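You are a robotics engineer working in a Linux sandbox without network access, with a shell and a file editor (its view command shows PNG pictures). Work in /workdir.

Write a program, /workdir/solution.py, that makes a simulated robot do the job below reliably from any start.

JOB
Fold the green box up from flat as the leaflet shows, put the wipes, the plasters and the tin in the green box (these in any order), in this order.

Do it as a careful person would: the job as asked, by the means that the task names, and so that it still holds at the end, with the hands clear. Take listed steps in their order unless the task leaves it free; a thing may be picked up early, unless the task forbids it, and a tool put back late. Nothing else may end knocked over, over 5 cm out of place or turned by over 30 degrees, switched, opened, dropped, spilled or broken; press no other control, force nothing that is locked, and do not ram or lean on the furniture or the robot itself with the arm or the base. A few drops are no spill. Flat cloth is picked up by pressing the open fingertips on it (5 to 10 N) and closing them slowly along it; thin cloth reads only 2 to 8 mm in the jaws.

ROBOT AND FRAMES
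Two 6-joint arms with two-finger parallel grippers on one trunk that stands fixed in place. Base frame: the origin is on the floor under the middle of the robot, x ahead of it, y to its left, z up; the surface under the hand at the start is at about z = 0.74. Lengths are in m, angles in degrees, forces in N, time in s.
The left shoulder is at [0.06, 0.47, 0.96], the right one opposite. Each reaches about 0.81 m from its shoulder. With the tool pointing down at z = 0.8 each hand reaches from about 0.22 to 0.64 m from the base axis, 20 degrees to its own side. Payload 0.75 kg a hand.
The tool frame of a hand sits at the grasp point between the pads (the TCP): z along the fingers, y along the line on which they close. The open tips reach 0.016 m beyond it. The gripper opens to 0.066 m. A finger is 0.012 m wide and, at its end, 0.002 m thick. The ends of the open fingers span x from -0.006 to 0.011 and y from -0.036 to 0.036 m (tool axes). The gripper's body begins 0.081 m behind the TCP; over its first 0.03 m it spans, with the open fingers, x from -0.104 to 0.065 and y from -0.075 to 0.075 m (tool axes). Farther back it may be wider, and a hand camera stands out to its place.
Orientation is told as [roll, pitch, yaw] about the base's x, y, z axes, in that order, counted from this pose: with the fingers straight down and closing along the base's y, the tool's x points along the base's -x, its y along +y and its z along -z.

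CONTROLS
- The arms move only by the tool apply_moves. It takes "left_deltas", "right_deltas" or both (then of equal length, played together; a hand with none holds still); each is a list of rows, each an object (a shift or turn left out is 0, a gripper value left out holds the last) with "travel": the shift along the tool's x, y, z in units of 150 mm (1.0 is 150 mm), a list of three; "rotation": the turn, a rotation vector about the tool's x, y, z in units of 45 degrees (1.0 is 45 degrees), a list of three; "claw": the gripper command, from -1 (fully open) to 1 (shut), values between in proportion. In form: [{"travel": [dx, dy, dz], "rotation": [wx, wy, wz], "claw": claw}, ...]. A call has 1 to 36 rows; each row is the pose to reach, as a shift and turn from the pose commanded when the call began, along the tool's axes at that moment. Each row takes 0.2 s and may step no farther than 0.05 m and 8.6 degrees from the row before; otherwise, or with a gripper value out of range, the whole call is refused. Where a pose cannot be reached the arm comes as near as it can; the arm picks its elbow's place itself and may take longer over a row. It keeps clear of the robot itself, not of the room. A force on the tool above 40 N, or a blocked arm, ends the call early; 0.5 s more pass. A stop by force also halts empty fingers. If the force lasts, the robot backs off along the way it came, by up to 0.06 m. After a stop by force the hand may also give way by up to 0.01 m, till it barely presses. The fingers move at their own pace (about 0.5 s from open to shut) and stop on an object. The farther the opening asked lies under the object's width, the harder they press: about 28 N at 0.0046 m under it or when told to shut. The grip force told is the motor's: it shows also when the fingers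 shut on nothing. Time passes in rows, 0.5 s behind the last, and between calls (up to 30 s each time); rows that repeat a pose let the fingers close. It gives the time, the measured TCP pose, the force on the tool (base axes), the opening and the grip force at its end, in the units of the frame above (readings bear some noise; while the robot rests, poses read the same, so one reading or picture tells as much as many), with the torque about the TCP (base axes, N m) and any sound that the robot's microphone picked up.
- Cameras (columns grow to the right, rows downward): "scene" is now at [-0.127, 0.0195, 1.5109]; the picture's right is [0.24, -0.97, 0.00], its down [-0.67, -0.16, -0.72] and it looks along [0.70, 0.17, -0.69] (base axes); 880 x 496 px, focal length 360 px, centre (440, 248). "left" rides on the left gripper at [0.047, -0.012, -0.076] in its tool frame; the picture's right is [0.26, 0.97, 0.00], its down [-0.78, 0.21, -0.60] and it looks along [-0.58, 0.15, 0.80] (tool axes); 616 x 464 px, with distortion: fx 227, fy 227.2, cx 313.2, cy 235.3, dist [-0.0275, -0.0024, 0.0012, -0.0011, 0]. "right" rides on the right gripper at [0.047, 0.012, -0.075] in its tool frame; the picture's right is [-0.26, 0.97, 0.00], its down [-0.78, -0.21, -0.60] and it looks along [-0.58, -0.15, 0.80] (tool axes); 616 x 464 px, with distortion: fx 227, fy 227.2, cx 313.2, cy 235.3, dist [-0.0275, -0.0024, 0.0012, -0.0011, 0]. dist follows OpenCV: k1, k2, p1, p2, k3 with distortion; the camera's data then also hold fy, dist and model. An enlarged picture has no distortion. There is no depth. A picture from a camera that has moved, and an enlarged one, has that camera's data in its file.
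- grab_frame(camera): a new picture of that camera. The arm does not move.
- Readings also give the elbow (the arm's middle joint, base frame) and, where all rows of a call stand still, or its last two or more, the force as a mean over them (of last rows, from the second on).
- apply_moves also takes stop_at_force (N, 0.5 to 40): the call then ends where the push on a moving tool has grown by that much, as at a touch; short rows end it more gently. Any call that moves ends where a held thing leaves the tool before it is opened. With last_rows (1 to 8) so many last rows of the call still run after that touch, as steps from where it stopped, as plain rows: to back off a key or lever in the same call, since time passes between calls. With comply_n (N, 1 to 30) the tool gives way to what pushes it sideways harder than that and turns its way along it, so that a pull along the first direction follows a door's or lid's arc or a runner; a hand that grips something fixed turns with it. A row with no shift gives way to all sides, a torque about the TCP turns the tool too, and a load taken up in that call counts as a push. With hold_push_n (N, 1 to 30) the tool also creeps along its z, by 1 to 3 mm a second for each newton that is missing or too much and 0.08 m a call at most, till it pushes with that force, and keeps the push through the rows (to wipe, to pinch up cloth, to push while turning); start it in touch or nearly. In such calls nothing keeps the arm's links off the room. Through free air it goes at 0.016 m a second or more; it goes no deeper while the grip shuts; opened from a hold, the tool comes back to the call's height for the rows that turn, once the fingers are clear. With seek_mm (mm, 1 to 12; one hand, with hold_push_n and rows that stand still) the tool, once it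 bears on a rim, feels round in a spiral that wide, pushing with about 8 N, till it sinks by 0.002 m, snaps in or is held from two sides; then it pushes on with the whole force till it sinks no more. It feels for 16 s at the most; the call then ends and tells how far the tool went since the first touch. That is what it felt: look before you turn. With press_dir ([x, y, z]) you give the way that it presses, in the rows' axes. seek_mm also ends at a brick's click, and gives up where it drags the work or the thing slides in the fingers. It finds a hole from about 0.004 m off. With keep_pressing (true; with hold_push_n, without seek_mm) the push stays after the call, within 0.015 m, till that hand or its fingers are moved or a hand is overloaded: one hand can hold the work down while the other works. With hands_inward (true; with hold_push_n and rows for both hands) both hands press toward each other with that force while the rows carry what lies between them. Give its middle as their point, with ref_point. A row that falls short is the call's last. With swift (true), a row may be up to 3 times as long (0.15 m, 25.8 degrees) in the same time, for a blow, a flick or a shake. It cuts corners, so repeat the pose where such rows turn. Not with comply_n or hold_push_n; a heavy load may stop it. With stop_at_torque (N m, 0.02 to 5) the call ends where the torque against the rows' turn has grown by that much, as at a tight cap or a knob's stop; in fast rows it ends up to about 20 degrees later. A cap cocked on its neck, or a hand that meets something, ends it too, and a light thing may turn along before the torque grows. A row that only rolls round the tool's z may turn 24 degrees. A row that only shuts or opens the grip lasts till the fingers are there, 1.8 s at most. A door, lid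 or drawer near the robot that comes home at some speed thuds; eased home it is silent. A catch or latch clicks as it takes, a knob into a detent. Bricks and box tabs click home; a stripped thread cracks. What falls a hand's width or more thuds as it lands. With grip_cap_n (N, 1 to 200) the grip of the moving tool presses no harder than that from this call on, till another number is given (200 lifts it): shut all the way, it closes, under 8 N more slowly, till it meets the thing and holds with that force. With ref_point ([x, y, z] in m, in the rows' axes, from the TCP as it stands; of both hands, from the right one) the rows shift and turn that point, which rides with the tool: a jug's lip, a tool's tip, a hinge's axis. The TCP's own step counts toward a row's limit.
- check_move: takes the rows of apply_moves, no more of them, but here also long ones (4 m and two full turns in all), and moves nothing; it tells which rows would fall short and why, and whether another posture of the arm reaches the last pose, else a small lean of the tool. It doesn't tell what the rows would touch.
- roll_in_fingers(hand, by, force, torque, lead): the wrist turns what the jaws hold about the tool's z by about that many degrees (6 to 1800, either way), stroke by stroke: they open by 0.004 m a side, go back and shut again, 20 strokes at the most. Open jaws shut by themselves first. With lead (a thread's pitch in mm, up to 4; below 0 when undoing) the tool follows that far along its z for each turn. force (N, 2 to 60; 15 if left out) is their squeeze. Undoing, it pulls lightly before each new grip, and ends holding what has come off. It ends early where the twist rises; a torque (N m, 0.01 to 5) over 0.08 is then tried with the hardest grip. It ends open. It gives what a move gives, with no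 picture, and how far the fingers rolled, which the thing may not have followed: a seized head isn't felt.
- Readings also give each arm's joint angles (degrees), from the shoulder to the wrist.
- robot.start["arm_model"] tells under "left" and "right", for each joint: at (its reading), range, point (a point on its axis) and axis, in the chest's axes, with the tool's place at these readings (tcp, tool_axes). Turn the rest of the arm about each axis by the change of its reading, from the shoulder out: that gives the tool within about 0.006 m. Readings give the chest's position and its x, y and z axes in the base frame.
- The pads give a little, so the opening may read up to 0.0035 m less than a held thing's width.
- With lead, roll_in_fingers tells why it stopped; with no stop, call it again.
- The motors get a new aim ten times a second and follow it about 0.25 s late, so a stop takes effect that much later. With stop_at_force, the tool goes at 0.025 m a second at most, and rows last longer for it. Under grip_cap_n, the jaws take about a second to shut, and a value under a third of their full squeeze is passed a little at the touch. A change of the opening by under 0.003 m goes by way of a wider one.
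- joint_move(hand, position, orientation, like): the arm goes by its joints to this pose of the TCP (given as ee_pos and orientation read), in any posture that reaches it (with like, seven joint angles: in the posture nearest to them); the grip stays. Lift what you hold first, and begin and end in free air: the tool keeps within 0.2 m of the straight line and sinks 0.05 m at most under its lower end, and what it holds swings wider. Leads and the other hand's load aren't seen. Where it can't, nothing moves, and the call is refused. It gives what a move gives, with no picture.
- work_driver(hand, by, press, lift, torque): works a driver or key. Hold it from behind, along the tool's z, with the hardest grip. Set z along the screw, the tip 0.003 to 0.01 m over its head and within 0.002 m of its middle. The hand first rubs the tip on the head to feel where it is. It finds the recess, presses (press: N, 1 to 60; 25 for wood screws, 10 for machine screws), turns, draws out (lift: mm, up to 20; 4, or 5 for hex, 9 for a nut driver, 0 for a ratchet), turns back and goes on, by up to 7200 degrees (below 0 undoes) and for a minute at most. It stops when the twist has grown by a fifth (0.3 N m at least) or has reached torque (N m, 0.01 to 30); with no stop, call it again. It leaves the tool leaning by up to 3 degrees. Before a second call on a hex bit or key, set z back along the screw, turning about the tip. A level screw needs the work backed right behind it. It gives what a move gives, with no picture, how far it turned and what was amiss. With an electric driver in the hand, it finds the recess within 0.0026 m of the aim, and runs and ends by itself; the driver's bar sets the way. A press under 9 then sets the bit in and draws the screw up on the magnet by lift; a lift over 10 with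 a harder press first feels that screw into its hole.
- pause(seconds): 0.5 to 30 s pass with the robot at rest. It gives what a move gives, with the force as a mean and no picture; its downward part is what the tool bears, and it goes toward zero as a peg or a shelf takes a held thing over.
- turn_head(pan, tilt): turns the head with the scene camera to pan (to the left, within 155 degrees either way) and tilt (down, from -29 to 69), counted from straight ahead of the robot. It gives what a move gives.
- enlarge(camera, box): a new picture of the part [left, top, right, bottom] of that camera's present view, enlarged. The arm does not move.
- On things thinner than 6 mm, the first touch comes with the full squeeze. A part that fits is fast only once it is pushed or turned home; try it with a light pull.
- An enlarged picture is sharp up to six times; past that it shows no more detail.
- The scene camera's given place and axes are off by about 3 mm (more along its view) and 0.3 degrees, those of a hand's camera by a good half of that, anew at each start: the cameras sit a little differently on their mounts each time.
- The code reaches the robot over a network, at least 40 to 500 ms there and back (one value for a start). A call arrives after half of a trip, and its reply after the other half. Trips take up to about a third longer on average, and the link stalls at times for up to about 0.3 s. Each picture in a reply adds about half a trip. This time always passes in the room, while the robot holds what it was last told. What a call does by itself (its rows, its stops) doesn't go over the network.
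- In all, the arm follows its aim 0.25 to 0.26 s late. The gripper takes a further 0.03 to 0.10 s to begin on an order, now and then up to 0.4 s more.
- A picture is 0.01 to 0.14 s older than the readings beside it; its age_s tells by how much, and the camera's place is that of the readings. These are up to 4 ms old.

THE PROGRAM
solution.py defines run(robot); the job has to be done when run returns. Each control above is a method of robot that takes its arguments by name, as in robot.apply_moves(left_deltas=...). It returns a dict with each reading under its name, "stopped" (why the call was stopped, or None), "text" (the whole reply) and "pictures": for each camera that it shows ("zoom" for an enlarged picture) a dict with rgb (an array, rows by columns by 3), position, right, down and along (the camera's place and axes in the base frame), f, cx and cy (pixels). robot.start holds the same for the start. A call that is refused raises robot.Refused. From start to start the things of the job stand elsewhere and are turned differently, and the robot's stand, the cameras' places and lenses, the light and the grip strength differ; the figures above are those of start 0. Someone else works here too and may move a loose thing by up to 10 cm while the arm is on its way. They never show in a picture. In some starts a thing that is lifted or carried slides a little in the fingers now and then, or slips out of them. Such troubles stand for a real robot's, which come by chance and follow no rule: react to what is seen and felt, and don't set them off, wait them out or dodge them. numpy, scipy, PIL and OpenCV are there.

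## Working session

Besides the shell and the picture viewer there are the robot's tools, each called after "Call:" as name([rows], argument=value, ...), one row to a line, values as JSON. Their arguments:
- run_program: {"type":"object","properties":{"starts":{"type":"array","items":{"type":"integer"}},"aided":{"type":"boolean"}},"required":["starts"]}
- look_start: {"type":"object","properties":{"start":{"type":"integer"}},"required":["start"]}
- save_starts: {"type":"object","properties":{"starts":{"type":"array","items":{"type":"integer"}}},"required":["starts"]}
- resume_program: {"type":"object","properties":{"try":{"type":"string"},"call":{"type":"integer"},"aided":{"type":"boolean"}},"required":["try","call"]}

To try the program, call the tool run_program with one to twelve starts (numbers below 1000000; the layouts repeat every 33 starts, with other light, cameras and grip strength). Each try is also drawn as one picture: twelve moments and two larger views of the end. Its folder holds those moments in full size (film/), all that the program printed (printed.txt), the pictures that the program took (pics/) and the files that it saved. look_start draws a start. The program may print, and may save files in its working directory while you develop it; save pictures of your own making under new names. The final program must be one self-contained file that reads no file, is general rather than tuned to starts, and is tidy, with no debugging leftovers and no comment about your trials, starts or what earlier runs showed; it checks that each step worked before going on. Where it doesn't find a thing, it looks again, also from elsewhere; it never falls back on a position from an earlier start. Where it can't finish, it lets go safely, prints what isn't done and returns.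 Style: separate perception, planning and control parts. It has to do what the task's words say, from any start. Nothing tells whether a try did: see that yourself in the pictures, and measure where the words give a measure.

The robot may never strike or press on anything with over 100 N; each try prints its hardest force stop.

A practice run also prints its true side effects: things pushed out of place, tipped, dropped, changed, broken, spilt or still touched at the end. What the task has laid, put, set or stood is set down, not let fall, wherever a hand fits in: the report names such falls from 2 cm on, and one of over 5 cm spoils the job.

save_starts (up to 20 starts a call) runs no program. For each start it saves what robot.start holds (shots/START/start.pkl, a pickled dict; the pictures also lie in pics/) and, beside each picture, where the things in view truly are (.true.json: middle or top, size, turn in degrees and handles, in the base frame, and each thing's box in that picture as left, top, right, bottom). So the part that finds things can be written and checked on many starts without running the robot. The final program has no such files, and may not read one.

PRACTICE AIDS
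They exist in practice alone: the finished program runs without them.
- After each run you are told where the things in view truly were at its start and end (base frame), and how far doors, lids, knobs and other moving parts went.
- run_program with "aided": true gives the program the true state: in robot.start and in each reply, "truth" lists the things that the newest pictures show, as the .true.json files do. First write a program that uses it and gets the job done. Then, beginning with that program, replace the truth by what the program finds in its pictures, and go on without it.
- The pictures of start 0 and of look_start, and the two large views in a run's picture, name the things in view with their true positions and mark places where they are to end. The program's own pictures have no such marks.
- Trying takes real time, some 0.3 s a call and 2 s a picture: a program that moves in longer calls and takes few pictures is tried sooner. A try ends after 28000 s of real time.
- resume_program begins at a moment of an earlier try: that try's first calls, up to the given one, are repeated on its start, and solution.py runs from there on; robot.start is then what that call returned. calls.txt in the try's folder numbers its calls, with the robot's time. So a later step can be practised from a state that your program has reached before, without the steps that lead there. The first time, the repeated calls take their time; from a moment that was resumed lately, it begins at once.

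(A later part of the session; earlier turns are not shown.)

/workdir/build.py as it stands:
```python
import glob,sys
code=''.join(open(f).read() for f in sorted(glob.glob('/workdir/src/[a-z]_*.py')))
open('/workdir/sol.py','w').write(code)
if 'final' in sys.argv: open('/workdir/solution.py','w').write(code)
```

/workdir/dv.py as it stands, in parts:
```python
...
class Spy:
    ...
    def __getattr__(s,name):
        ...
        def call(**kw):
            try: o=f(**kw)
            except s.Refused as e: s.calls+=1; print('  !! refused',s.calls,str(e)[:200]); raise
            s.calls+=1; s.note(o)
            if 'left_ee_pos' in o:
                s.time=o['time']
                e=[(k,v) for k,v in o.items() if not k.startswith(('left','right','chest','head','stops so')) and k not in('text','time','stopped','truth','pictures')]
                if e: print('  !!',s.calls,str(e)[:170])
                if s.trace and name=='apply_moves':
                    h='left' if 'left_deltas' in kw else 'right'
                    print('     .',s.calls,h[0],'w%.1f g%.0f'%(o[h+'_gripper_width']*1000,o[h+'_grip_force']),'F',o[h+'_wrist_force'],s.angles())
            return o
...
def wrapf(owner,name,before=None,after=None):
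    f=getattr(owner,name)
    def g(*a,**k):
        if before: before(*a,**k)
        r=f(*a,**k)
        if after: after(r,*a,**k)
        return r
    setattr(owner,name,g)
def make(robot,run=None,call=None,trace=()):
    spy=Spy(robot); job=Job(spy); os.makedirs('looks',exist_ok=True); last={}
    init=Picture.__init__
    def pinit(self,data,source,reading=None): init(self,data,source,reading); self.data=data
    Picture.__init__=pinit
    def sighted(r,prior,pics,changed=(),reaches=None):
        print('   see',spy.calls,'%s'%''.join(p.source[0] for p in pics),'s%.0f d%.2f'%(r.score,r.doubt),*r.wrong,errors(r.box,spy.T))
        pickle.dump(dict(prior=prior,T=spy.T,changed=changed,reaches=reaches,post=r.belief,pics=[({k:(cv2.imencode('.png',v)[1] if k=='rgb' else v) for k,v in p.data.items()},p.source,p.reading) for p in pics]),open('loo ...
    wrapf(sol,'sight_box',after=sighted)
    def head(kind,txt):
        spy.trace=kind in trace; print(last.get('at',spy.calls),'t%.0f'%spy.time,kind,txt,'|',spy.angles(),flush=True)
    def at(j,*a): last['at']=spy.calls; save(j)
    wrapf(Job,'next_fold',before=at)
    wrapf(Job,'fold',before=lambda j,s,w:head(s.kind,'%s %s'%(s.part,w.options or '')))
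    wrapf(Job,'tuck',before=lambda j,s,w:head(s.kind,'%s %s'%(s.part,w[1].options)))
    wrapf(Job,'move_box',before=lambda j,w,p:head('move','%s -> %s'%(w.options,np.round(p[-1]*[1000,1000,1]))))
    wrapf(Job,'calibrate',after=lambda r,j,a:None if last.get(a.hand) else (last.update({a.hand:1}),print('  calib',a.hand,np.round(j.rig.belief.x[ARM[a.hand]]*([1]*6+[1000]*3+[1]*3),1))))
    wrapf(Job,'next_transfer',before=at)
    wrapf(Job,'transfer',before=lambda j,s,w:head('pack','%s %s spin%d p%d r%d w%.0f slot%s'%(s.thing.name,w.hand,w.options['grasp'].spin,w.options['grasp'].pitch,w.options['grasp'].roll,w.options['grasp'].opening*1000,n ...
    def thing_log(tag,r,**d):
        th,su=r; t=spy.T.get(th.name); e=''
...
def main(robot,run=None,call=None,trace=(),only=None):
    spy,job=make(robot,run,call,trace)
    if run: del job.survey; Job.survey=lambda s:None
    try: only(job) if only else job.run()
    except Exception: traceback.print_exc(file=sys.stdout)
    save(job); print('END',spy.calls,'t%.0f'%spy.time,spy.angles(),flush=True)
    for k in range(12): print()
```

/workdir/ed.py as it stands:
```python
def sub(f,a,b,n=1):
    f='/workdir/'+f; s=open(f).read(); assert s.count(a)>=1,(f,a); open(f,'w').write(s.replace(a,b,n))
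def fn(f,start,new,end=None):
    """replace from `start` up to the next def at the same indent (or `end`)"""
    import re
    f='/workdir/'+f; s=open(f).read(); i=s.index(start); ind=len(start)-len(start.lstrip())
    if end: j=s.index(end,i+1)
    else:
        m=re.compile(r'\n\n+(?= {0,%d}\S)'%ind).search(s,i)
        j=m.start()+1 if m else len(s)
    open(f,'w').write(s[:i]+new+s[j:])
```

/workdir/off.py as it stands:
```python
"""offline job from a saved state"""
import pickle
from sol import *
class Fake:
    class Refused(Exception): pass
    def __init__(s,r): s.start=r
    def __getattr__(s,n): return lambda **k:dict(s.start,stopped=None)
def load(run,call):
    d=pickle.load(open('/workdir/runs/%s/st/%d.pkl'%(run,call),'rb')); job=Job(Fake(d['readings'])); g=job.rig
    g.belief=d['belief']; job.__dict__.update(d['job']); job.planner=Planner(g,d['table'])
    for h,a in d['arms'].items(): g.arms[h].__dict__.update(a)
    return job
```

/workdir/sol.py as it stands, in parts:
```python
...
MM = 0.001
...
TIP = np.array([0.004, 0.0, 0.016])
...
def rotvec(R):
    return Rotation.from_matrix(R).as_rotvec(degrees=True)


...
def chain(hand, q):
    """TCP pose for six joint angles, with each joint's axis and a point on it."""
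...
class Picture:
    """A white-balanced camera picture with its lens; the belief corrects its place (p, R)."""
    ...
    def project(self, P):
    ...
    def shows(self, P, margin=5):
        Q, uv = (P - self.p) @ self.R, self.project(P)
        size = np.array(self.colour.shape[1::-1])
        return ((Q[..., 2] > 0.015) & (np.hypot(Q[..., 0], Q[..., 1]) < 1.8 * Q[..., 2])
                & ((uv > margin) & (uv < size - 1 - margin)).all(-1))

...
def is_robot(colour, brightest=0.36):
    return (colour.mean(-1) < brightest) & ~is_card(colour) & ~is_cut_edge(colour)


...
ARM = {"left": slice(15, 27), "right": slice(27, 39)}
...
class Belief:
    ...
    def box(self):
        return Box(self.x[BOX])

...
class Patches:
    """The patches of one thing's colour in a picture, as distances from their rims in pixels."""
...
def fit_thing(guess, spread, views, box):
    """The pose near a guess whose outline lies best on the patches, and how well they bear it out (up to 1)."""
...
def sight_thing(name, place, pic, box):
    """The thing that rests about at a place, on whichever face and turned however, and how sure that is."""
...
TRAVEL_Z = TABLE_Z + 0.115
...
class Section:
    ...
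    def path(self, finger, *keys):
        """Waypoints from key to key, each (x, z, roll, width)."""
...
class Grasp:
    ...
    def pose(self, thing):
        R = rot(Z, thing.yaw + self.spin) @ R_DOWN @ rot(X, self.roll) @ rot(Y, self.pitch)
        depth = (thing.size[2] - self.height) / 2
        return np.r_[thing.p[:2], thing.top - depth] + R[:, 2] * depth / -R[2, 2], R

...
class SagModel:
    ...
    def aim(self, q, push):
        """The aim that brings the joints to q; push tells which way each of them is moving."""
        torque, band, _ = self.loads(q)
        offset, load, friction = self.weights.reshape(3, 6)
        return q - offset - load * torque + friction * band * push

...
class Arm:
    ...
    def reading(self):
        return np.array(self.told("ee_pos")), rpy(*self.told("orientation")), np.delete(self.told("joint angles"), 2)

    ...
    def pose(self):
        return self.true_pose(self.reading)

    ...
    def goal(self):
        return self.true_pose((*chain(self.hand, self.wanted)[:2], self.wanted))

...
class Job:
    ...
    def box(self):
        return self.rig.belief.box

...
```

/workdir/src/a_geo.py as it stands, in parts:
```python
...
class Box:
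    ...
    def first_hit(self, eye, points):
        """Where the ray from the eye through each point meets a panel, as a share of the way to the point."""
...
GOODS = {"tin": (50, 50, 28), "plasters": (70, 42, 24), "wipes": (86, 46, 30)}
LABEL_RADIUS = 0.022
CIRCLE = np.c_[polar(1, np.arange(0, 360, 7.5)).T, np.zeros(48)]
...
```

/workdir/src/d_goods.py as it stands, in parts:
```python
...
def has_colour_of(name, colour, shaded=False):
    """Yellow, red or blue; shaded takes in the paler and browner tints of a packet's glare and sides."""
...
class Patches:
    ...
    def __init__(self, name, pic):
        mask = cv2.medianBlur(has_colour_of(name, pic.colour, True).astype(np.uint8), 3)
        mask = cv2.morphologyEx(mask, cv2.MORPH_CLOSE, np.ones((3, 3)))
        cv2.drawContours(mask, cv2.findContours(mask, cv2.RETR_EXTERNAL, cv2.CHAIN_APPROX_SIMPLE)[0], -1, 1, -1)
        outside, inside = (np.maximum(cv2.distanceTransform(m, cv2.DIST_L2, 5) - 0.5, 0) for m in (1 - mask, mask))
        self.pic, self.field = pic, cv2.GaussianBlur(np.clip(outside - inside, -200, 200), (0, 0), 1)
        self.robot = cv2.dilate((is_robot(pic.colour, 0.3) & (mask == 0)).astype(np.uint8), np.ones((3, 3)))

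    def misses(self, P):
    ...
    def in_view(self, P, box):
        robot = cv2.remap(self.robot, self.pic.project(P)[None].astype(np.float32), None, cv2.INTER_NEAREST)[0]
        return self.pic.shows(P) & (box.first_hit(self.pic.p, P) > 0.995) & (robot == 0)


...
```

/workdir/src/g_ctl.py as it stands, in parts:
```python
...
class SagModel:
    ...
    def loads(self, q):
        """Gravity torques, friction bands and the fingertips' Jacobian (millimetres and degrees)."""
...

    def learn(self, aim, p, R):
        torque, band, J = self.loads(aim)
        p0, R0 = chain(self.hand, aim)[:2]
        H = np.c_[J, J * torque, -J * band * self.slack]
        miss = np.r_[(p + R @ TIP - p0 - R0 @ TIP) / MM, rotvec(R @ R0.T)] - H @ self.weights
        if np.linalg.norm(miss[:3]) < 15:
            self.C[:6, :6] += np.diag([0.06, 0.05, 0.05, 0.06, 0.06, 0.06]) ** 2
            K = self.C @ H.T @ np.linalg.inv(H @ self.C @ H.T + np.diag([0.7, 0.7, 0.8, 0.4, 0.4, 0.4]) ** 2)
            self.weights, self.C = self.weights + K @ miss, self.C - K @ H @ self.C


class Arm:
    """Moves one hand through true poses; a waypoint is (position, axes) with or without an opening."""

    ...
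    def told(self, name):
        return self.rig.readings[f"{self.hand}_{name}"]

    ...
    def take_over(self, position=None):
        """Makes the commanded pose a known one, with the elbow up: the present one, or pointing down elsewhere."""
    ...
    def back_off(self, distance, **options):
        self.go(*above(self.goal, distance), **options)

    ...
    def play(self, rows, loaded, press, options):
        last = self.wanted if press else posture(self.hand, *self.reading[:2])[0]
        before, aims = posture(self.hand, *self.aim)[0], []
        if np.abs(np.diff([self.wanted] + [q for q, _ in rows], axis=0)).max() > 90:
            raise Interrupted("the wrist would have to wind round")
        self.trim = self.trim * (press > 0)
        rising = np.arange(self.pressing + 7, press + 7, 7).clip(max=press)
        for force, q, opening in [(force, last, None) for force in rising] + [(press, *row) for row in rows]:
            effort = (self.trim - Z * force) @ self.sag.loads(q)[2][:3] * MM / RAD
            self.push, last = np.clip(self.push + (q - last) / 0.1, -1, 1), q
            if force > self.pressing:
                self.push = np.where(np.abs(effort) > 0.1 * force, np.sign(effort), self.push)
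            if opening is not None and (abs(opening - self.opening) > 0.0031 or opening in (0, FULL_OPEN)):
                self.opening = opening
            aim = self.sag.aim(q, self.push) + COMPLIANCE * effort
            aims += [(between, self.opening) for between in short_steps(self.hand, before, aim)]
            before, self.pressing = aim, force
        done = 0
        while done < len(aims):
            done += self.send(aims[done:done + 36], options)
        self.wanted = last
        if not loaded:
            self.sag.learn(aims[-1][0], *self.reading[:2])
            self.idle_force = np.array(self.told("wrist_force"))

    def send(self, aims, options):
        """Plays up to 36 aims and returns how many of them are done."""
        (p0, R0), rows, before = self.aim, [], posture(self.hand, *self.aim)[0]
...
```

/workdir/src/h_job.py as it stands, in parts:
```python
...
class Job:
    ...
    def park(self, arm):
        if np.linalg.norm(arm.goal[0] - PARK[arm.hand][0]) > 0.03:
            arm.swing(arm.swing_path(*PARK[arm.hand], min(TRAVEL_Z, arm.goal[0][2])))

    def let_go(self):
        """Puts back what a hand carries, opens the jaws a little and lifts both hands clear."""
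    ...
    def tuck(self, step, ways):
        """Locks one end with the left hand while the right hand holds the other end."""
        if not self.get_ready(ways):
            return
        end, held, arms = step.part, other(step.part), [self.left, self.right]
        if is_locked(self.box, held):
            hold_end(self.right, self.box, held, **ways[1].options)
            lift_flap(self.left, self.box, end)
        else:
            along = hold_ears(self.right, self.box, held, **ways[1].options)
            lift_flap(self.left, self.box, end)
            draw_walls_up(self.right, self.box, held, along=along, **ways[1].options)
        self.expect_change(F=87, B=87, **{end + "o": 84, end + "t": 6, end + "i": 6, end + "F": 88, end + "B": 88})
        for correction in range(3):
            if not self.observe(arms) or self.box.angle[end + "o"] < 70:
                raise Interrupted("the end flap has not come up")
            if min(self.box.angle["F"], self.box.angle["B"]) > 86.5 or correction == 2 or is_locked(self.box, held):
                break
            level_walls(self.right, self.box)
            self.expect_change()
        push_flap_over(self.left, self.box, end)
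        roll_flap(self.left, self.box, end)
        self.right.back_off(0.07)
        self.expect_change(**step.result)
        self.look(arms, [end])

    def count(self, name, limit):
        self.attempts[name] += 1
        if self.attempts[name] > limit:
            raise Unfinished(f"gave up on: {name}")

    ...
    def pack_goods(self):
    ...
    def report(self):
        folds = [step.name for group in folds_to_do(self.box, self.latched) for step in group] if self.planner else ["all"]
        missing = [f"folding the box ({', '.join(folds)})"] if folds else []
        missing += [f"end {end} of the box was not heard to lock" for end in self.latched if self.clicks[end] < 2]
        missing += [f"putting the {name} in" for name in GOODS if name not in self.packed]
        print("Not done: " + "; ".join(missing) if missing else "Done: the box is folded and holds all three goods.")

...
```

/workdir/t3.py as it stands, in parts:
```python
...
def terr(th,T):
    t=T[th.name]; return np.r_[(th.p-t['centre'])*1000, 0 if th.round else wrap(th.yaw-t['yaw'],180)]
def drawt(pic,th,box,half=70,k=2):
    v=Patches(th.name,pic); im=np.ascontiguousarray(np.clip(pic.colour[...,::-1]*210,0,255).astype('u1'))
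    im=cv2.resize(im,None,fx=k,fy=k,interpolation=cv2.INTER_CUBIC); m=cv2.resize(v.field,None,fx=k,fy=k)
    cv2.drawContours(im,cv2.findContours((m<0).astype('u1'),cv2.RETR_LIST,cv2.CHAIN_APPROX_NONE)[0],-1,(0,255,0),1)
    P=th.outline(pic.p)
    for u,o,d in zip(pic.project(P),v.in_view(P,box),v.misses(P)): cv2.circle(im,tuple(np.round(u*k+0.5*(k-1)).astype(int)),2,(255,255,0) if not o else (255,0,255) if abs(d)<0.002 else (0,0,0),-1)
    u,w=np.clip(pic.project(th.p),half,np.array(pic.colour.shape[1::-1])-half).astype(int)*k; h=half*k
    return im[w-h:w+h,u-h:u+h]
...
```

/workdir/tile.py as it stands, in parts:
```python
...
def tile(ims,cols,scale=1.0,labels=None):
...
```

Call:
resume_program(try="064_start9", call=449, aided=true)

```text
start 9: the program ran to its end; ended at 726 s after 14 calls; force stops 0; side effects: none; picture: runs/065_start9/film.png
truly, at the start (base frame, m): green box middle [0.352, 0.179, 0.741], turned -60.0 degrees; wipes middle [0.447, -0.154, 0.762], turned -46.0 degrees; green box inside top [0.356, 0.181, 0.743], turned -60.0 degrees; plasters middle [0.501, -0.095, 0.759], turned -42.0 degrees; tin middle [0.555, -0.036, 0.761], turned -42.0 degrees; green box front wall middle [0.273, 0.134, 0.741], turned to 0.0 degrees (shut 90.0, open 0.0); green box right front ear middle [0.335, 0.028, 0.741], turned to 0.0 degrees (shut 90.0, open 0.0); green box left outer wall middle [0.289, 0.289, 0.741], turned to 0.0 degrees (shut 90.0, open 0.0); green box left front ear middle [0.214, 0.24, 0.741], turned to 0.0 degrees (shut 90.0, open 0.0); green box right inner wall middle [0.447, 0.012, 0.741], turned to 0.0 degrees (shut 90.0, open 0.0); green box back wall middle [0.431, 0.224, 0.741], turned to 0.0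 degrees (shut 90.0, open 0.0); small bamboo board middle [0.504, -0.091, 0.743], turned -42.0 degrees; green box left wall top middle [0.273, 0.317, 0.741], turned to 0.0 degrees (shut 90.0, open 0.0); green box right wall top middle [0.431, 0.04, 0.741], turned to 0.0 degrees (shut 90.0, open 0.0); green box right outer wall middle [0.415, 0.068, 0.741], turned to 0.0 degrees (shut 90.0, open 0.0); green box left back ear middle [0.369, 0.329, 0.741], turned to 0.0 degrees (shut 90.0, open 0.0)
truly, at the end (base frame, m): green box middle [0.348, 0.045, 0.741], turned 24.0 degrees; wipes middle [0.447, -0.154, 0.762], turned -46.0 degrees; green box inside top [0.346, 0.049, 0.743], turned 24.0 degrees; plasters middle [0.501, -0.095, 0.759], turned -42.0 degrees; tin middle [0.551, -0.038, 0.761], turned -40.0 degrees; small bamboo board middle [0.504, -0.091, 0.743], turned -42.0 degrees; green box right front ear middle [0.45, 0.05, 0.772], turned to 89.5 degrees (shut 90.0, open 0.0); orange t-shirt middle [0.685, 0.075, 0.792], its own corners (two of the hem, then the upper outer ends) [[0.744, 0.17, 0.795], [0.796, 0.115, 0.79], [0.753, 0.048, 0.791], [0.66, 0.142, 0.793]], the middle of its top edge [0.761, 0.155, 0.791], 28% lying open; green box right outer wall middle [0.438, 0.085, 0.771], turned to 89.5 degrees (shut 90.0, open 0.0); green box right wall top middle [0.435, 0.084, 0.8], turned to 80.8 degrees (shut 90.0, open 0.0); folded blue t-shirt middle [0.698, 0.073, 0.771], turned -44.0 degrees; green box right inner wall middle [0.431, 0.082, 0.772], turned to 98.4 degrees (shut 90.0, open 0.0); folded blue t-shirt middle [0.702, 0.083, 0.75], turned -46.0 degrees; green box front wall middle [0.374, -0.014, 0.771], turned to 84.7 degrees (shut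 90.0, open 0.0); green box right back ear middle [0.42, 0.118, 0.772], turned to 89.5 degrees (shut 90.0, open 0.0); green box back wall middle [0.322, 0.104, 0.771], turned to 84.7 degrees (shut 90.0, open 0.0)
truly, parts that move: green box front wall turns from 90 (shut) to 0 (open) degrees: 0 at the start, 0 to 84.7 on the way, 84.7 at the end; green box right front ear turns from 90 (shut) to 0 (open) degrees: 0 at the start, 0 to 89.5 on the way, 89.5 at the end; green box left outer wall turns from 90 (shut) to 0 (open) degrees: 0 at the start, 0 to 89.6 on the way, 89.6 at the end; green box left front ear turns from 90 (shut) to 0 (open) degrees: 0 at the start, 0 to 89.5 on the way, 89.5 at the end; green box right inner wall turns from 90 (shut) to 0 (open) degrees: 0 at the start, 0 to 98.4 on the way, 98.4 at the end; green box back wall turns from 90 (shut) to 0 (open) degrees: 0 at the start, 0 to 84.7 on the way, 84.7 at the end; green box left wall top turns from 90 (shut) to 0 (open) degrees: 0 at the start, 0 to 80.1 on the way, 80.1 at the end; green box right wall top turns from 90 (shut) to 0 (open) degrees: 0 at the start, 0 to 80.8 on the way, 80.8 at the end
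   find 452 tin s 1.00 [ 4.8  0.8 -3.6] y+0
450 t0 pack tin right spin60 p-34 r0 w66 slot[ 58. -12.] | (348,45,24) F85 LF90 RF90? B85 LB90 RB90 Lo90 Lt80 Li99 Ro90 Rt81 Ri98
  calib right [ 0.1 -0.1  0.   0.4 -1.9 -1.6 -4.9 -0.6  2.9  0.   0.1  0. ]
     . 453 l w29.6 g0 F [1.6, -0.3, 1.0] (348,45,24) F85? LF90? RF90? B85? LB90? RB90? Lo90? Lt80? Li99? Ro90? Rt81? Ri98?
     . 454 r w65.5 g0 F [-3.3, -3.6, 1.3] (348,45,24) F85 LF90 RF90 B85? LB90? RB90 Lo90? Lt80? Li99? Ro90 Rt81 Ri98
     . 455 r w65.5 g0 F [-1.2, -0.4, 1.1] (348,45,24) F85 LF90 RF90 B85? LB90? RB90 Lo90? Lt80? Li99? Ro90 Rt81 Ri98
   rest 456 tin r 1.00 [ 2.4  6.  -5.2] y+0
     . 457 r w65.5 g0 F [-3.2, -3.0, 1.4] (348,45,24) F85 LF90? RF90 B85 LB90? RB90 Lo90? Lt80? Li99? Ro90 Rt81 Ri98
   rest 458 tin r 1.00 [ 3.3  6.5 -4.3] y+0
     . 459 r w65.5 g0 F [-3.8, -2.9, 2.0] (348,45,24) F85 LF90? RF90 B85 LB90? RB90 Lo90? Lt80? Li99? Ro90 Rt81 Ri98
     . 460 r w65.5 g0 F [-0.8, -0.4, 0.9] (348,45,24) F85 LF90? RF90 B85 LB90? RB90 Lo90? Lt80? Li99? Ro90 Rt81 Ri98
     . 461 r w65.5 g0 F [1.0, 0.9, 0.9] (348,45,24) F85 LF90? RF90 B85 LB90? RB90 Lo90? Lt80? Li99? Ro90 Rt81 Ri98
     . 462 r w65.5 g0 F [-1.6, -1.7, 2.0] (348,45,24) F85 LF90? RF90 B85 LB90? RB90 Lo90? Lt80? Li99? Ro90 Rt81 Ri98
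     . 463 r w0.0 g11 F [-3.9, -3.1, 1.5] (348,45,24) F85 LF90? RF90 B85 LB90? RB90 Lo90? Lt80? Li99? Ro90 Rt81 Ri98
the tin is not between the fingers
0.0 [0.05 0.05 0.03] time: 726.3
left_ee_pos: [0.2738, 0.4984, 1.0729]
left_orientation: [-3.2, -0.8, -0.1]
left_wrist_force: [0.2, 0.6, -0.1]
left_mean force: [1.04, -0.01, 0.5]
left_wrist_torque: [0.0, -0.04, 0.0]
left_gripper_width: 0.0296
left_grip_force: 0.1
left_joint angles: [-10.7, -27.3, 0.0, 113.8, 3.3, 93.3, -10.6]
left_elbow: [-0.0225, 0.4515, 1.2542]
right_ee_pos: [0.5627, -0.0187, 0.7893]
right_orientation: [2.6, -35.4, 59.9]
right_wrist_force: [-3.9, -3.1, 1.5]
right_mean force: [-3.22, -2.45, 0.75]
right_wrist_torque: [0.03, -0.07, -0.04]
right_gripper_width: 0.0
right_grip_force: 10.6
right_joint angles: [37.5, 60.1, 0.0, 50.7, 24.4, 39.5, -38.2]
right_elbow: [0.2908, -0.2949, 1.0603]
right joints allow a turn about the tool's z of: [210.0, -130.0]
chest position: [0.0001, 0.0, 0.9599]
chest axes: [[1.0, 0.0, 0.0], [0.0, 1.0, 0.0], [0.0, 0.0, 1.0]]
head pan, tilt: [10.0, 54.9]
END 463 t726 (348,45,24) F85 LF90? RF90 B85 LB90? RB90 Lo90? Lt80? Li99? Ro90 Rt81 Ri98
```

```bash
cd /workdir; cat > g1.py <<'E'
from off import *
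np.set_printoptions(precision=4,suppress=True)
job=load('065_start9',463); a=job.right
print(a.goal[0],a.pose[0],a.origin[0],a.load.p,a.load.size,a.load.top,a.aim[0],a.reading[0]); print(a.wanted,a.reading[2])
print(job.rig.belief.x[ARM['right']], np.sqrt(np.diag(job.rig.belief.C))[ARM['right']])
E
python3 g1.py; ls runs/065_start9/film | tail -3
```

```text
[ 0.561  -0.0245  0.7537] [ 0.5651 -0.0101  0.7805] [ 0.561  -0.0245  0.7537] [ 0.5583 -0.0295  0.7567] [0.05  0.05  0.028] 0.7706632783626052 [ 0.558  -0.0323  0.7545] [ 0.5627 -0.0187  0.7893]
[ 37.1089  61.0341  52.7134  22.4541  38.9112 -38.1103] [ 37.5  60.1  50.7  24.4  39.5 -38.2]
[ 0.0742 -0.0824  0.0467  0.4423 -1.906  -1.5606 -0.0049 -0.0006  0.0029
  0.0124  0.0763  0.0232] [0.3427 0.3462 0.3071 0.1787 0.2944 0.4168 0.0034 0.0024 0.0026 0.2375
 0.1956 0.2692]
09_705s.png
10_726s.png
11_726s.png
```

```bash
cd /workdir; cat > g1.py <<'E'
from off import *
import glob,os
np.set_printoptions(precision=1,suppress=True)
for r in ('056_start9','057_start9','058_start9','059_start9','064_start9','060_start14','060_start6'):
  cs=sorted(int(os.path.basename(f)[:-4]) for f in glob.glob(f'runs/{r}/st/*.pkl'))
  for c in cs[-4:] if r[:3]!='064' else cs[:5]:
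    job=load(r,c); print(r,c,*[f"{a.hand[0]} {(a.reading[0]-a.aim[0])*1000} {rotvec(a.reading[1]@a.aim[1].T)}" for a in (job.left,job.right)])
E
python3 g1.py
```

```text
056_start9 289 l [-1.9  7.9 -9.2] [ 1.3 -0.6  0.2] r [-0.8  0.2 -3.7] [0.  0.8 0. ]
056_start9 327 l [-2.   2.7  1.6] [-0.4 -0.6  0.2] r [-3.8 -3.7 -8.6] [-0.8  0.7 -0.1]
057_start9 289 l [-1.9  7.9 -9.2] [ 1.3 -0.6  0.2] r [-0.8  0.2 -3.7] [0.  0.8 0. ]
057_start9 356 l [-2.7  1.5  0.7] [-0.1 -0.1  0.2] r [-2.8  2.  -7.8] [-0.4  1.   0.1]
057_start9 368 l [-0.7 -2.2 -0.8] [ 0.5 -0.2 -0.1] r [-0.9  0.  -2.4] [1.7 0.5 0.4]
057_start9 403 l [ -2.4   1.7 -10.2] [0.7 0.8 0. ] r [ 3.7  8.2 18. ] [ 2.9 -1.2 -0. ]
058_start9 369 l [-0.7 -2.2 -0.8] [ 0.5 -0.2 -0.1] r [-0.9  0.  -2.4] [1.7 0.5 0.4]
058_start9 410 l [ -1.9   2.5 -11. ] [1.  1.2 0.1] r [ 4.2  8.  18.6] [ 2.9 -1.4 -0.3]
059_start9 411 l [ -1.9   2.5 -11. ] [1.  1.2 0.1] r [ 4.2  8.  18.6] [ 2.9 -1.4 -0.3]
059_start9 424 l [ -2.3   3.  -11.4] [0.8 1.  0.1] r [-3.6 -3.3 -1.2] [ 4.2 -1.3 -0. ]
064_start9 435 l [ 1.   0.5 -0.7] [-0.9 -0.3  0.1] r [-4.  -3.1 -1.1] [ 4.2 -1.3 -0. ]
064_start9 449 l [ -3.2   4.1 -10. ] [ 1.   0.8 -0. ] r [-4.9 -3.  -0.9] [ 4.3 -1.3 -0. ]
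064_start9 479 l [-2.9  3.6  2. ] [ 0.2 -0.2  0.2] r [-4.  -2.8 -1. ] [ 4.2 -1.1 -0.1]
064_start9 511 l [-2.   2.9  2.5] [ 0.4  0.3 -0.1] r [-3.6 -3.4 -1.2] [ 4.1 -1.3 -0.1]
064_start9 541 l [-1.2  3.5  2.5] [0.3 0.2 0.2] r [-4.6 -2.8 -1. ] [ 4.3 -1.2 -0.2]
060_start14 342 l [ -1.7   6.2 -18.7] [2.2 1.1 0.1] r [-0.6 -0.8 -2.3] [-0.1  0.9  0.2]
060_start14 409 l [ -1.9   2.2 -10.2] [ 1.   0.9 -0.1] r [ -0.5  -0.1 -13.3] [-0.8  1.2 -0.1]
060_start14 422 l [ -0.4   4.8 -11.5] [ 1.5  0.2 -0.1] r [-2.2 -0.8 -0.5] [ 1.2 -0.  -0.2]
060_start14 459 l [ -2.7   2.4 -11.3] [ 0.9  1.  -0.1] r [ 5.5  7.9 16.4] [ 1.9 -1.6 -0.2]
060_start6 434 l [ -2.7   1.5 -13.9] [0.6 1.2 0.3] r [-5.1 -4.7 -1.7] [ 3.9 -0.8 -0.4]
060_start6 436 l [ -2.7   1.5 -13.9] [0.6 1.2 0.3] r [-5.1 -4.7 -1.7] [ 3.9 -0.8 -0.4]
060_start6 438 l [ -2.7   1.5 -13.9] [0.6 1.2 0.3] r [-5.1 -4.7 -1.7] [ 3.9 -0.8 -0.4]
060_start6 440 l [ -2.7   1.5 -13.9] [0.6 1.2 0.3] r [-5.1 -4.7 -1.7] [ 3.9 -0.8 -0.4]
```

```bash
cd /workdir
cat > e1.py <<'E'
from ed import *
fn('src/g_ctl.py','    def learn(','''    def learn(self, aim, p, R):
        """Takes in where the hand has come to rest; tells whether that is near where it was expected."""
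        torque, band, J = self.loads(aim)
        p0, R0 = chain(self.hand, aim)[:2]
        H = np.c_[J, J * torque, -J * band * self.slack]
        miss = np.r_[(p + R @ TIP - p0 - R0 @ TIP) / MM, rotvec(R @ R0.T)] - H @ self.weights
        if np.linalg.norm(miss[:3]) > 15:
            return False
        self.C[:6, :6] += np.diag([0.06, 0.05, 0.05, 0.06, 0.06, 0.06]) ** 2
        K = self.C @ H.T @ np.linalg.inv(H @ self.C @ H.T + np.diag([0.7, 0.7, 0.8, 0.4, 0.4, 0.4]) ** 2)
        self.weights, self.C = self.weights + K @ miss, self.C - K @ H @ self.C
        return True
''')
sub('src/g_ctl.py','''        self.wanted = last
        if not loaded:
            self.sag.learn(aims[-1][0], *self.reading[:2])
            self.idle_force = np.array(self.told("wrist_force"))
''','''        if not loaded:
            if not self.sag.learn(aims[-1][0], *self.reading[:2]):
                self.take_over()
            self.idle_force = np.array(self.told("wrist_force"))
        self.wanted = last
''')
sub('src/h_job.py','''min(TRAVEL_Z, arm.goal[0][2])))
''','''min(TRAVEL_Z, arm.goal[0][2])))
            arm.take_over()
''')
sub('src/h_job.py','''        self.right.back_off(0.07)
''','''        self.right.back_off(0.07, loaded=True)
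        self.right.take_over()
''')
sub('dv.py','''                if e: print(''','''                if o.get('stopped'): print('  !! stop',s.calls,str(o['stopped'])[:110],*['%s%s'%(a.hand[0],np.round((np.array(o[a.hand+'_ee_pos'])-a.aim[0])*1000)) for a in s.job.rig.arms.values() if a.pressing])
                if e: print(''')
sub('dv.py','''    spy=Spy(robot); job=Job(spy);''','''    spy=Spy(robot); job=spy.job=Job(spy);''')
sub('dv.py','''    wrapf(Job,'next_fold',before=at)''','''    wrapf(SagModel,'learn',after=lambda r,m,aim,p,R:r or print('  !! resync',spy.calls,m.hand,np.round((p-chain(m.hand,aim)[0])*1000)))
    wrapf(Job,'next_fold',before=at)''')
E
python3 e1.py; python3 build.py
cat > solution.py <<'E'
import sys; sys.path.insert(0,'/workdir')
import dv,sol
def only(job):
    job.right.take_over(); sol.GOODS=dict(sol.GOODS); count=job.count
    job.count=lambda n,l:count(n,min(l,3))
    job.pack_goods(); job.report()
def run(robot): dv.main(robot,'064_start9',449,only=only)
E
cat > th.py <<'E'
"""replay saved thing looks"""
from dv import *
from t3 import drawt,terr
def load_thing(f):
    d=pickle.load(open(f,'rb')); data,src,p,R=d['pic']; pic=Picture(dict(data,rgb=cv2.imdecode(data['rgb'],1)),src); pic.p,pic.R=p,R; return d,pic
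def redo(d,pic):
    n=d['result'][0].name
    return sight_thing(n,d['place'],pic,d['box']) if 'place' in d else fit_thing(d['guess'],d['spread'],[Patches(n,pic)],d['box'])
if __name__=='__main__':
    ims=[];labs=[]
    for a in sys.argv[1:]:
        r,c=a.split(':'); d,pic=load_thing(glob.glob('/workdir/runs/%s*'%r)[0]+'/things/%s.pkl'%c); th,s=redo(d,pic)
        print(a,th.name,'%.2f'%s,terr(th,d['T'])); dist=np.linalg.norm(th.p-pic.p); half=int(min(200,max(50,0.065/dist*pic.f[0]))); k=max(1,round(190/half))
        im=drawt(pic,th,d['box'],half,k); ims.append(cv2.resize(im,(380,380))); labs.append(a)
    cv2.imwrite('v/a.png',tile(ims,4,1,labs))
E
python3 th.py 064:429 064:431 064:435 064:457 064:488 064:976 064:1067 064:1039
```

```text
064:429 tin 1.00 [ 4.78  0.79 -3.6   0.  ]
064:431 plasters 1.00 [ 3.72  0.36 -3.17  0.39]
064:435 wipes 0.98 [ 3.63 -0.25 -3.32  0.67]
064:457 tin 1.00 [ 3.41  6.63 -4.38  0.  ]
064:488 tin 0.94 [ 0.32  2.01 -7.59  0.  ]
064:976 wipes 1.00 [-0.41  1.06 -0.52  0.19]
064:1067 plasters 0.68 [ 1.93  2.66 -3.1   0.97]
064:1039 wipes 0.97 [-0.49  1.19 -0.85 -0.41]
```

View /workdir/v/a.png

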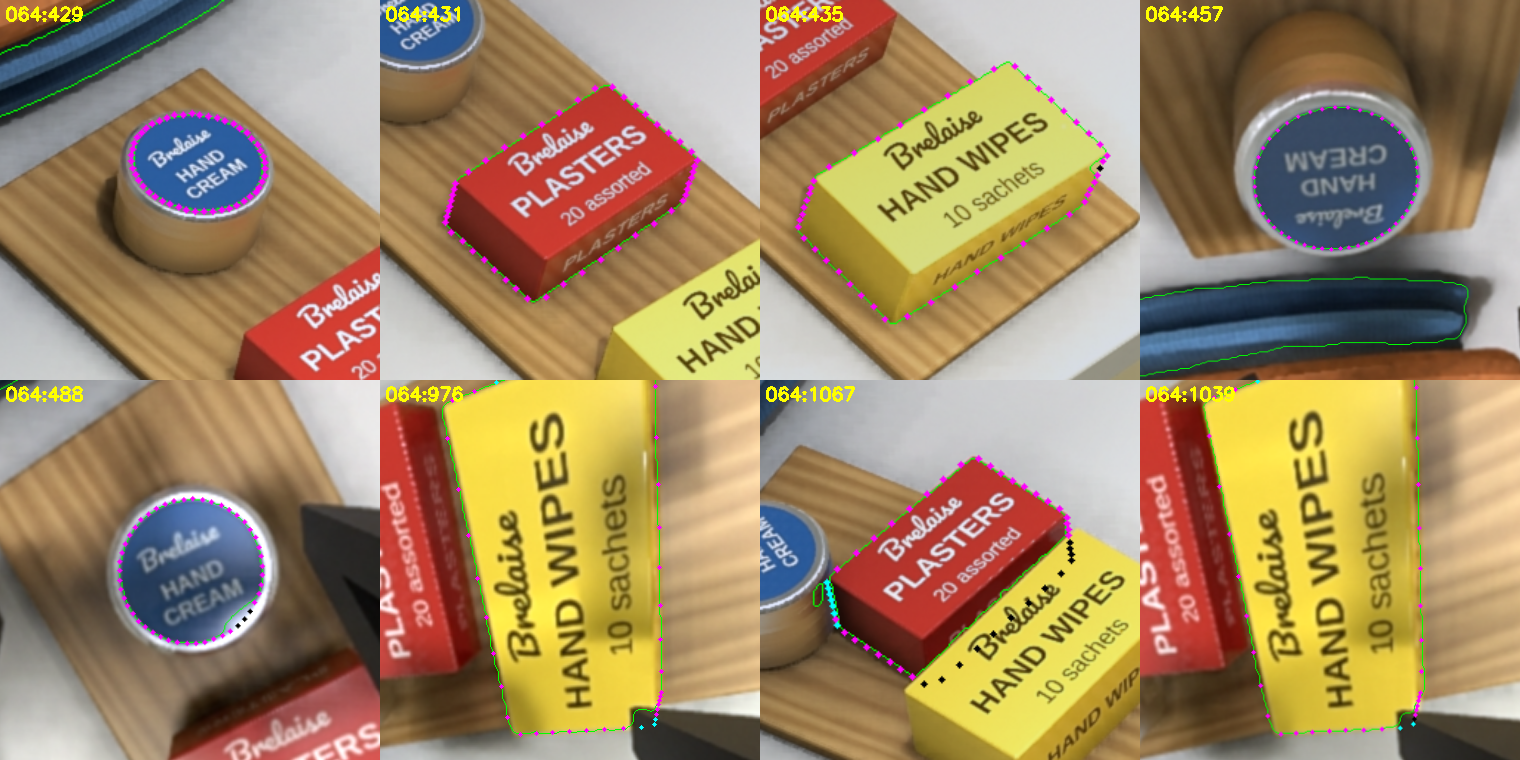

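Call:
resume_program(try="064_start9", call=449, aided=true)

```text
start 9: the program crashed; ended at 717 s after 13 calls; force stops 0; side effects: none; picture: runs/066_start9/film.png
truly, at the start (base frame, m): green box middle [0.352, 0.179, 0.741], turned -60.0 degrees; wipes middle [0.447, -0.154, 0.762], turned -46.0 degrees; green box inside top [0.356, 0.181, 0.743], turned -60.0 degrees; plasters middle [0.501, -0.095, 0.759], turned -42.0 degrees; tin middle [0.555, -0.036, 0.761], turned -42.0 degrees; green box front wall middle [0.273, 0.134, 0.741], turned to 0.0 degrees (shut 90.0, open 0.0); green box right front ear middle [0.335, 0.028, 0.741], turned to 0.0 degrees (shut 90.0, open 0.0); green box left outer wall middle [0.289, 0.289, 0.741], turned to 0.0 degrees (shut 90.0, open 0.0); green box left front ear middle [0.214, 0.24, 0.741], turned to 0.0 degrees (shut 90.0, open 0.0); green box right inner wall middle [0.447, 0.012, 0.741], turned to 0.0 degrees (shut 90.0, open 0.0); green box back wall middle [0.431, 0.224, 0.741], turned to 0.0 degrees (shut 90.0, open 0.0); small bamboo board middle [0.504, -0.091, 0.743], turned -42.0 degrees; green box left wall top middle [0.273, 0.317, 0.741], turned to 0.0 degrees (shut 90.0, open 0.0); green box right wall top middle [0.431, 0.04, 0.741], turned to 0.0 degrees (shut 90.0, open 0.0); green box right outer wall middle [0.415, 0.068, 0.741], turned to 0.0 degrees (shut 90.0, open 0.0); green box left back ear middle [0.369, 0.329, 0.741], turned to 0.0 degrees (shut 90.0, open 0.0)
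truly, at the end (base frame, m): green box middle [0.348, 0.045, 0.741], turned 24.0 degrees; wipes middle [0.447, -0.154, 0.762], turned -46.0 degrees; green box inside top [0.346, 0.049, 0.743], turned 24.0 degrees; plasters middle [0.501, -0.095, 0.759], turned -42.0 degrees; tin middle [0.555, -0.036, 0.761], turned -42.0 degrees; box leaflet middle [0.473, 0.589, 0.873], turned -40.0 degrees
truly, parts that move: green box front wall turns from 90 (shut) to 0 (open) degrees: 0 at the start, 0 to 84.7 on the way, 84.7 at the end; green box right front ear turns from 90 (shut) to 0 (open) degrees: 0 at the start, 0 to 0 on the way, 0 at the end; green box left outer wall turns from 90 (shut) to 0 (open) degrees: 0 at the start, 0 to 89.6 on the way, 89.6 at the end; green box left front ear turns from 90 (shut) to 0 (open) degrees: 0 at the start, 0 to 89.5 on the way, 89.5 at the end; green box right inner wall turns from 90 (shut) to 0 (open) degrees: 0 at the start, 0 to 98.4 on the way, 98.4 at the end; green box back wall turns from 90 (shut) to 0 (open) degrees: 0 at the start, 0 to 84.7 on the way, 84.7 at the end; green box left wall top turns from 90 (shut) to 0 (open) degrees: 0 at the start, 0 to 80.1 on the way, 80.1 at the end; green box right wall top turns from 90 (shut) to 0 (open) degrees: 0 at the start, 0 to 80.8 on the way, 80.8 at the end
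   see 454 s s99 d0.30 B RB err 0.7 1.2 0.1 
   find 456 tin s 1.00 [ 4.8  0.8 -3.6] y+0
   find 458 plasters s 1.00 [ 3.7  0.3 -3.1] y+0
   find 460 wipes s 0.31 [246.3 207.4  -3.3] y+81
   find 461 wipes s 0.36 [-9.1  5.2  5.5] y-8
   find 462 wipes s 0.98 [ 3.7 -0.3 -3.3] y+1
Traceback (most recent call last):
  File "/workdir/dv.py", line 98, in main
    try: only(job) if only else job.run()
         ~~~~^^^^^
  File "solution.py", line 6, in only
    job.pack_goods(); job.report()
    ~~~~~~~~~~~~~~^^
  File "/workdir/sol.py", line 2055, in pack_goods
    self.pack(name)
    ~~~~~~~~~^^^^^^
  File "/workdir/sol.py", line 2033, in pack
    self.next_transfer(name)
    ~~~~~~~~~~~~~~~~~~^^^^^^
  File "/workdir/dv.py", line 51, in g
    if before: before(*a,**k)
               ~~~~~~^^^^^^^^
  File "/workdir/dv.py", line 67, in at
    def at(j,*a): last['at']=spy.calls; save(j)
                                        ~~~~^^^
  File "/workdir/dv.py", line 47, in save
    pickle.dump(d,open('st/%d.pkl'%spy.calls,'wb'))
    ~~~~~~~~~~~^^^^^^^^^^^^^^^^^^^^^^^^^^^^^^^^^^^^
AttributeError: Can't get local object 'only.<locals>.<lambda>'
Traceback (most recent call last):
  File "solution.py", line 7, in run
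    def run(robot): dv.main(robot,'064_start9',449,only=only)
                    ~~~~~~~^^^^^^^^^^^^^^^^^^^^^^^^^^^^^^^^^^
  File "/workdir/dv.py", line 100, in main
    save(job); print('END',spy.calls,'t%.0f'%spy.time,spy.angles(),flush=True)
    ~~~~^^^^^
  File "/workdir/dv.py", line 47, in save
    pickle.dump(d,open('st/%d.pkl'%spy.calls,'wb'))
    ~~~~~~~~~~~^^^^^^^^^^^^^^^^^^^^^^^^^^^^^^^^^^^^
AttributeError: Can't get local object 'only.<locals>.<lambda>'
```

```bash
cd /workdir; cat > e1.py <<'E'
from ed import *
sub('src/a_geo.py','LABEL_RADIUS = 0.022','LABEL_RADIUS = 0.021')
sub('src/d_goods.py','''        self.robot = cv2.dilate((is_robot(pic.colour, 0.3) & (mask == 0)).astype(np.uint8), np.ones((3, 3)))
''','''        cover = np.any([is_robot(pic.colour, 0.3)] + [has_colour_of(other, pic.colour) for other in GOODS], 0)
        self.cover = cv2.dilate((cover & (mask == 0)).astype(np.uint8), np.ones((3, 3)))
''')
sub('src/d_goods.py','''        robot = cv2.remap(self.robot, self.pic.project(P)[None].astype(np.float32), None, cv2.INTER_NEAREST)[0]
        return self.pic.shows(P) & (box.first_hit(self.pic.p, P) > 0.995) & (robot == 0)''','''        cover = cv2.remap(self.cover, self.pic.project(P)[None].astype(np.float32), None, cv2.INTER_NEAREST)[0]
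        return self.pic.shows(P) & (box.first_hit(self.pic.p, P) > 0.995) & (cover == 0)''')
E
python3 e1.py; python3 build.py; python3 th.py 064:429 064:431 064:435 064:457 064:488 064:976 064:1067 064:1039 064:433 064:434
cat > solution.py <<'E'
import sys; sys.path.insert(0,'/workdir')
import dv,sol
def only(job):
    job.right.take_over(); count=sol.Job.count
    sol.Job.count=lambda s,n,l:count(s,n,min(l,4))
    job.pack_goods(); job.report()
def run(robot): dv.main(robot,'064_start9',449,only=only)
E
```

```text
064:429 tin 1.00 [ 4.1   0.84 -2.59  0.  ]
064:431 plasters 1.00 [ 3.72  0.36 -3.17  0.39]
064:435 wipes 0.98 [ 3.63 -0.25 -3.32  0.67]
064:457 tin 1.00 [ 1.77  4.49 -1.37  0.  ]
064:488 tin 0.98 [ 0.63  2.17 -4.16  0.  ]
064:976 wipes 1.00 [-0.43  1.05 -0.48  0.25]
064:1067 plasters 1.00 [ 1.56  2.52 -2.95  0.44]
064:1039 wipes 0.97 [-0.53  1.12 -0.71 -0.19]
064:433 wipes 0.31 [246.28 207.48  -3.33  80.55]
064:434 wipes 0.38 [-9.15  5.16  5.45 -8.43]
```

Call:
resume_program(try="064_start9", call=449, aided=true)

```text
start 9: the program ran to its end; ended at 879 s after 135 calls; force stops 0; side effects: none; picture: runs/067_start9/film.png
truly, at the start (base frame, m): green box middle [0.352, 0.179, 0.741], turned -60.0 degrees; wipes middle [0.447, -0.154, 0.762], turned -46.0 degrees; green box inside top [0.356, 0.181, 0.743], turned -60.0 degrees; plasters middle [0.501, -0.095, 0.759], turned -42.0 degrees; tin middle [0.555, -0.036, 0.761], turned -42.0 degrees; green box front wall middle [0.273, 0.134, 0.741], turned to 0.0 degrees (shut 90.0, open 0.0); green box right front ear middle [0.335, 0.028, 0.741], turned to 0.0 degrees (shut 90.0, open 0.0); green box left outer wall middle [0.289, 0.289, 0.741], turned to 0.0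 degrees (shut 90.0, open 0.0); green box left front ear middle [0.214, 0.24, 0.741], turned to 0.0 degrees (shut 90.0, open 0.0); green box right inner wall middle [0.447, 0.012, 0.741], turned to 0.0 degrees (shut 90.0, open 0.0); green box back wall middle [0.431, 0.224, 0.741], turned to 0.0 degrees (shut 90.0, open 0.0); small bamboo board middle [0.504, -0.091, 0.743], turned -42.0 degrees; green box left wall top middle [0.273, 0.317, 0.741], turned to 0.0 degrees (shut 90.0, open 0.0); green box right wall top middle [0.431, 0.04, 0.741], turned to 0.0 degrees (shut 90.0, open 0.0); green box right outer wall middle [0.415, 0.068, 0.741], turned to 0.0 degrees (shut 90.0, open 0.0); green box left back ear middle [0.369, 0.329, 0.741], turned to 0.0 degrees (shut 90.0, open 0.0)
truly, at the end (base frame, m): green box middle [0.343, 0.038, 0.741], turned 24.0 degrees; wipes middle [0.301, 0.029, 0.758], turned -65.0 degrees; green box inside top [0.341, 0.042, 0.743], turned 24.0 degrees; plasters middle [0.354, 0.06, 0.755], turned 108.0 degrees; tin middle [0.406, 0.053, 0.757], turned -77.0 degrees; box leaflet middle [0.473, 0.589, 0.873], turned -40.0 degrees
truly, parts that move: green box front wall turns from 90 (shut) to 0 (open) degrees: 0 at the start, 0 to 84.7 on the way, 84 at the end; green box right front ear turns from 90 (shut) to 0 (open) degrees: 0 at the start, 0 to 89.5 on the way, 89.5 at the end; green box left outer wall turns from 90 (shut) to 0 (open) degrees: 0 at the start, 0 to 89.6 on the way, 89.5 at the end; green box left front ear turns from 90 (shut) to 0 (open) degrees: 0 at the start, 0 to 89.5 on the way, 89.5 at the end; green box right inner wall turns from 90 (shut) to 0 (open) degrees: 0 at the start, 0 to 98.4 on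 the way, 98.4 at the end; green box back wall turns from 90 (shut) to 0 (open) degrees: 0 at the start, 0 to 84.7 on the way, 84.7 at the end; green box left wall top turns from 90 (shut) to 0 (open) degrees: 0 at the start, 0 to 80.2 on the way, 80.2 at the end; green box right wall top turns from 90 (shut) to 0 (open) degrees: 0 at the start, 0 to 80.8 on the way, 80.8 at the end
0? Li99? Ro90? Rt81? Ri98?
  calib right [ 0.1 -0.1  0.   0.4 -1.9 -1.6 -4.9 -0.6  2.9  0.   0.1  0. ]
  !! resync 465 right [ -6.  -3. -11.]
  !! resync 467 right [ -7.  -4. -31.]
   rest 469 tin r 1.00 [ 1.6  3.9 -0.8] y+0
  !! resync 470 right [ -4.  -5. -11.]
   rest 472 tin r 1.00 [1.4 3.3 0.6] y+0
  !! resync 473 right [ -4.  -6. -10.]
  !! resync 475 right [ -8.  -8. -28.]
  !! resync 477 right [ -9.  -9. -32.]
  !! resync 481 right [ -5.  -2. -28.]
  !! resync 483 right [-2. -2. -8.]
   see 486 sr s88 d0.34 B RB err 0.6 1.2 0.1 
   hand 487 tin r 0.94 [1.  1.  0.5] y+0 tilt3/2
  !! resync 488 right [ -2.  -6. -28.]
  !! resync 490 right [ -2.  -7. -27.]
  !! resync 492 right [ -5.  -9. -32.]
   set 499 t[ 60 -11  16]
   put  500 tin r 1.00 [-0.3  1.6  1.6] y+0
   find 506 plasters s 1.00 [ 3.3  0.2 -3.3] y+1
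500 t772 pack plasters right spin180 p-24 r0 w60 slot[ 4. 15.] | (349,42,24) F84? LF90? RF90? B85? LB90? RB90? Lo90? Lt80? Li99? Ro90? Rt81? Ri98?
   rest 509 plasters r 1.00 [ 2.1  0.4 -2.1] y-0
   rest 511 plasters r 0.94 [ 1.7  0.2 -1.4] y-0
   see 518 sr s153 d0.23 RB err 3.9 3.1 0.4 
   hand 519 plasters r 0.98 [ 4.2  4.9 -1.4] y-0
   set 526 t[ 65 -11  16] p[ 3 14 14]y1
   put  527 plasters r 0.75 [2.1 7.3 0.4] y-0 tilt4/0
   find 529 wipes s 0.55 [245.9 206.1  -3.4] y+79
   find 530 wipes s 0.98 [ 7.4  2.2 -3.7] y+1
527 t805 pack wipes right spin0 p0 r0 w64 slot[-48.   9.] | (351,42,24) F84 LF90? RF90 B85 LB90 RB90 Lo90 Lt80 Li99 Ro90 Rt81 Ri98
   rest 533 wipes r 1.00 [ 5.2  3.9 -2.7] y-0
   rest 535 wipes r 1.00 [ 5.1  3.1 -1.3] y+0
   see 543 sr s123 d0.31 B err 2.9 3.1 0.4 
   hand 544 wipes r 0.97 [ 3.2  3.9 -1.2] y-0
   set 552 t[ 64 -12  16] p[19 16 14]y-6 w[-42   9  17]y1
   put  553 wipes r 1.00 [3.8 3.2 2.7] y-1
   see 556 s s45 d0.68 L RB err 9.8 5.4 0.5 
   see 559 s s132 d0.25 L LB err 6.8 -3.5 -0.0 F+7 B-3
   see 562 sl s117 d0.42 L LB err 7.1 -4.0 0.3 F+7 B-3
   see 567 s s165 d0.13 err 5.6 -2.0 0.2 F+3 B-3
   see 570 sl s180 d0.33 L err 6.8 -2.9 0.3 F+4 B+5
   find 572 tin s 0.18 [231.4 -71.5   0.8] y+0
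   find 573 tin s 0.62 [5.2 0.6 1. ] y+0
   find 574 tin s 0.22 [374.2 190.8   0.9] y+0
   find 579 tin s 1.00 [3.7 4.3 1.3] y+0
   find 581 plasters s 0.83 [3.9 4.9 1.1] y+2
   find 583 wipes s 0.31 [395.5  26.1   0.6] y-82
   find 584 wipes s 0.83 [3.2 3.9 0.8] y-0
Done: the box is folded and holds all three goods.
END 584 t875 (343,38,24) F84? LF90? RF90? B85? LB90? RB90? Lo90? Lt80? Li99? Ro90? Rt81? Ri98?
```

```bash
cd /workdir; python3 lk.py show 067:559 067:567 067:570 064:469
```

```text
067:559 s132 d0.25 {'LB', 'L'} err 6.8 -3.5 -0.0 F+7 B-3
067:567 s165 d0.13 set() err 5.6 -2.0 0.2 F+3 B-3
067:570 s180 d0.33 {'L'} err 6.8 -2.9 0.3 F+4 B+5
064:469 s139 d0.24 {'LB', 'L'} err 2.4 -2.9 -0.2 F+5 B-4
```

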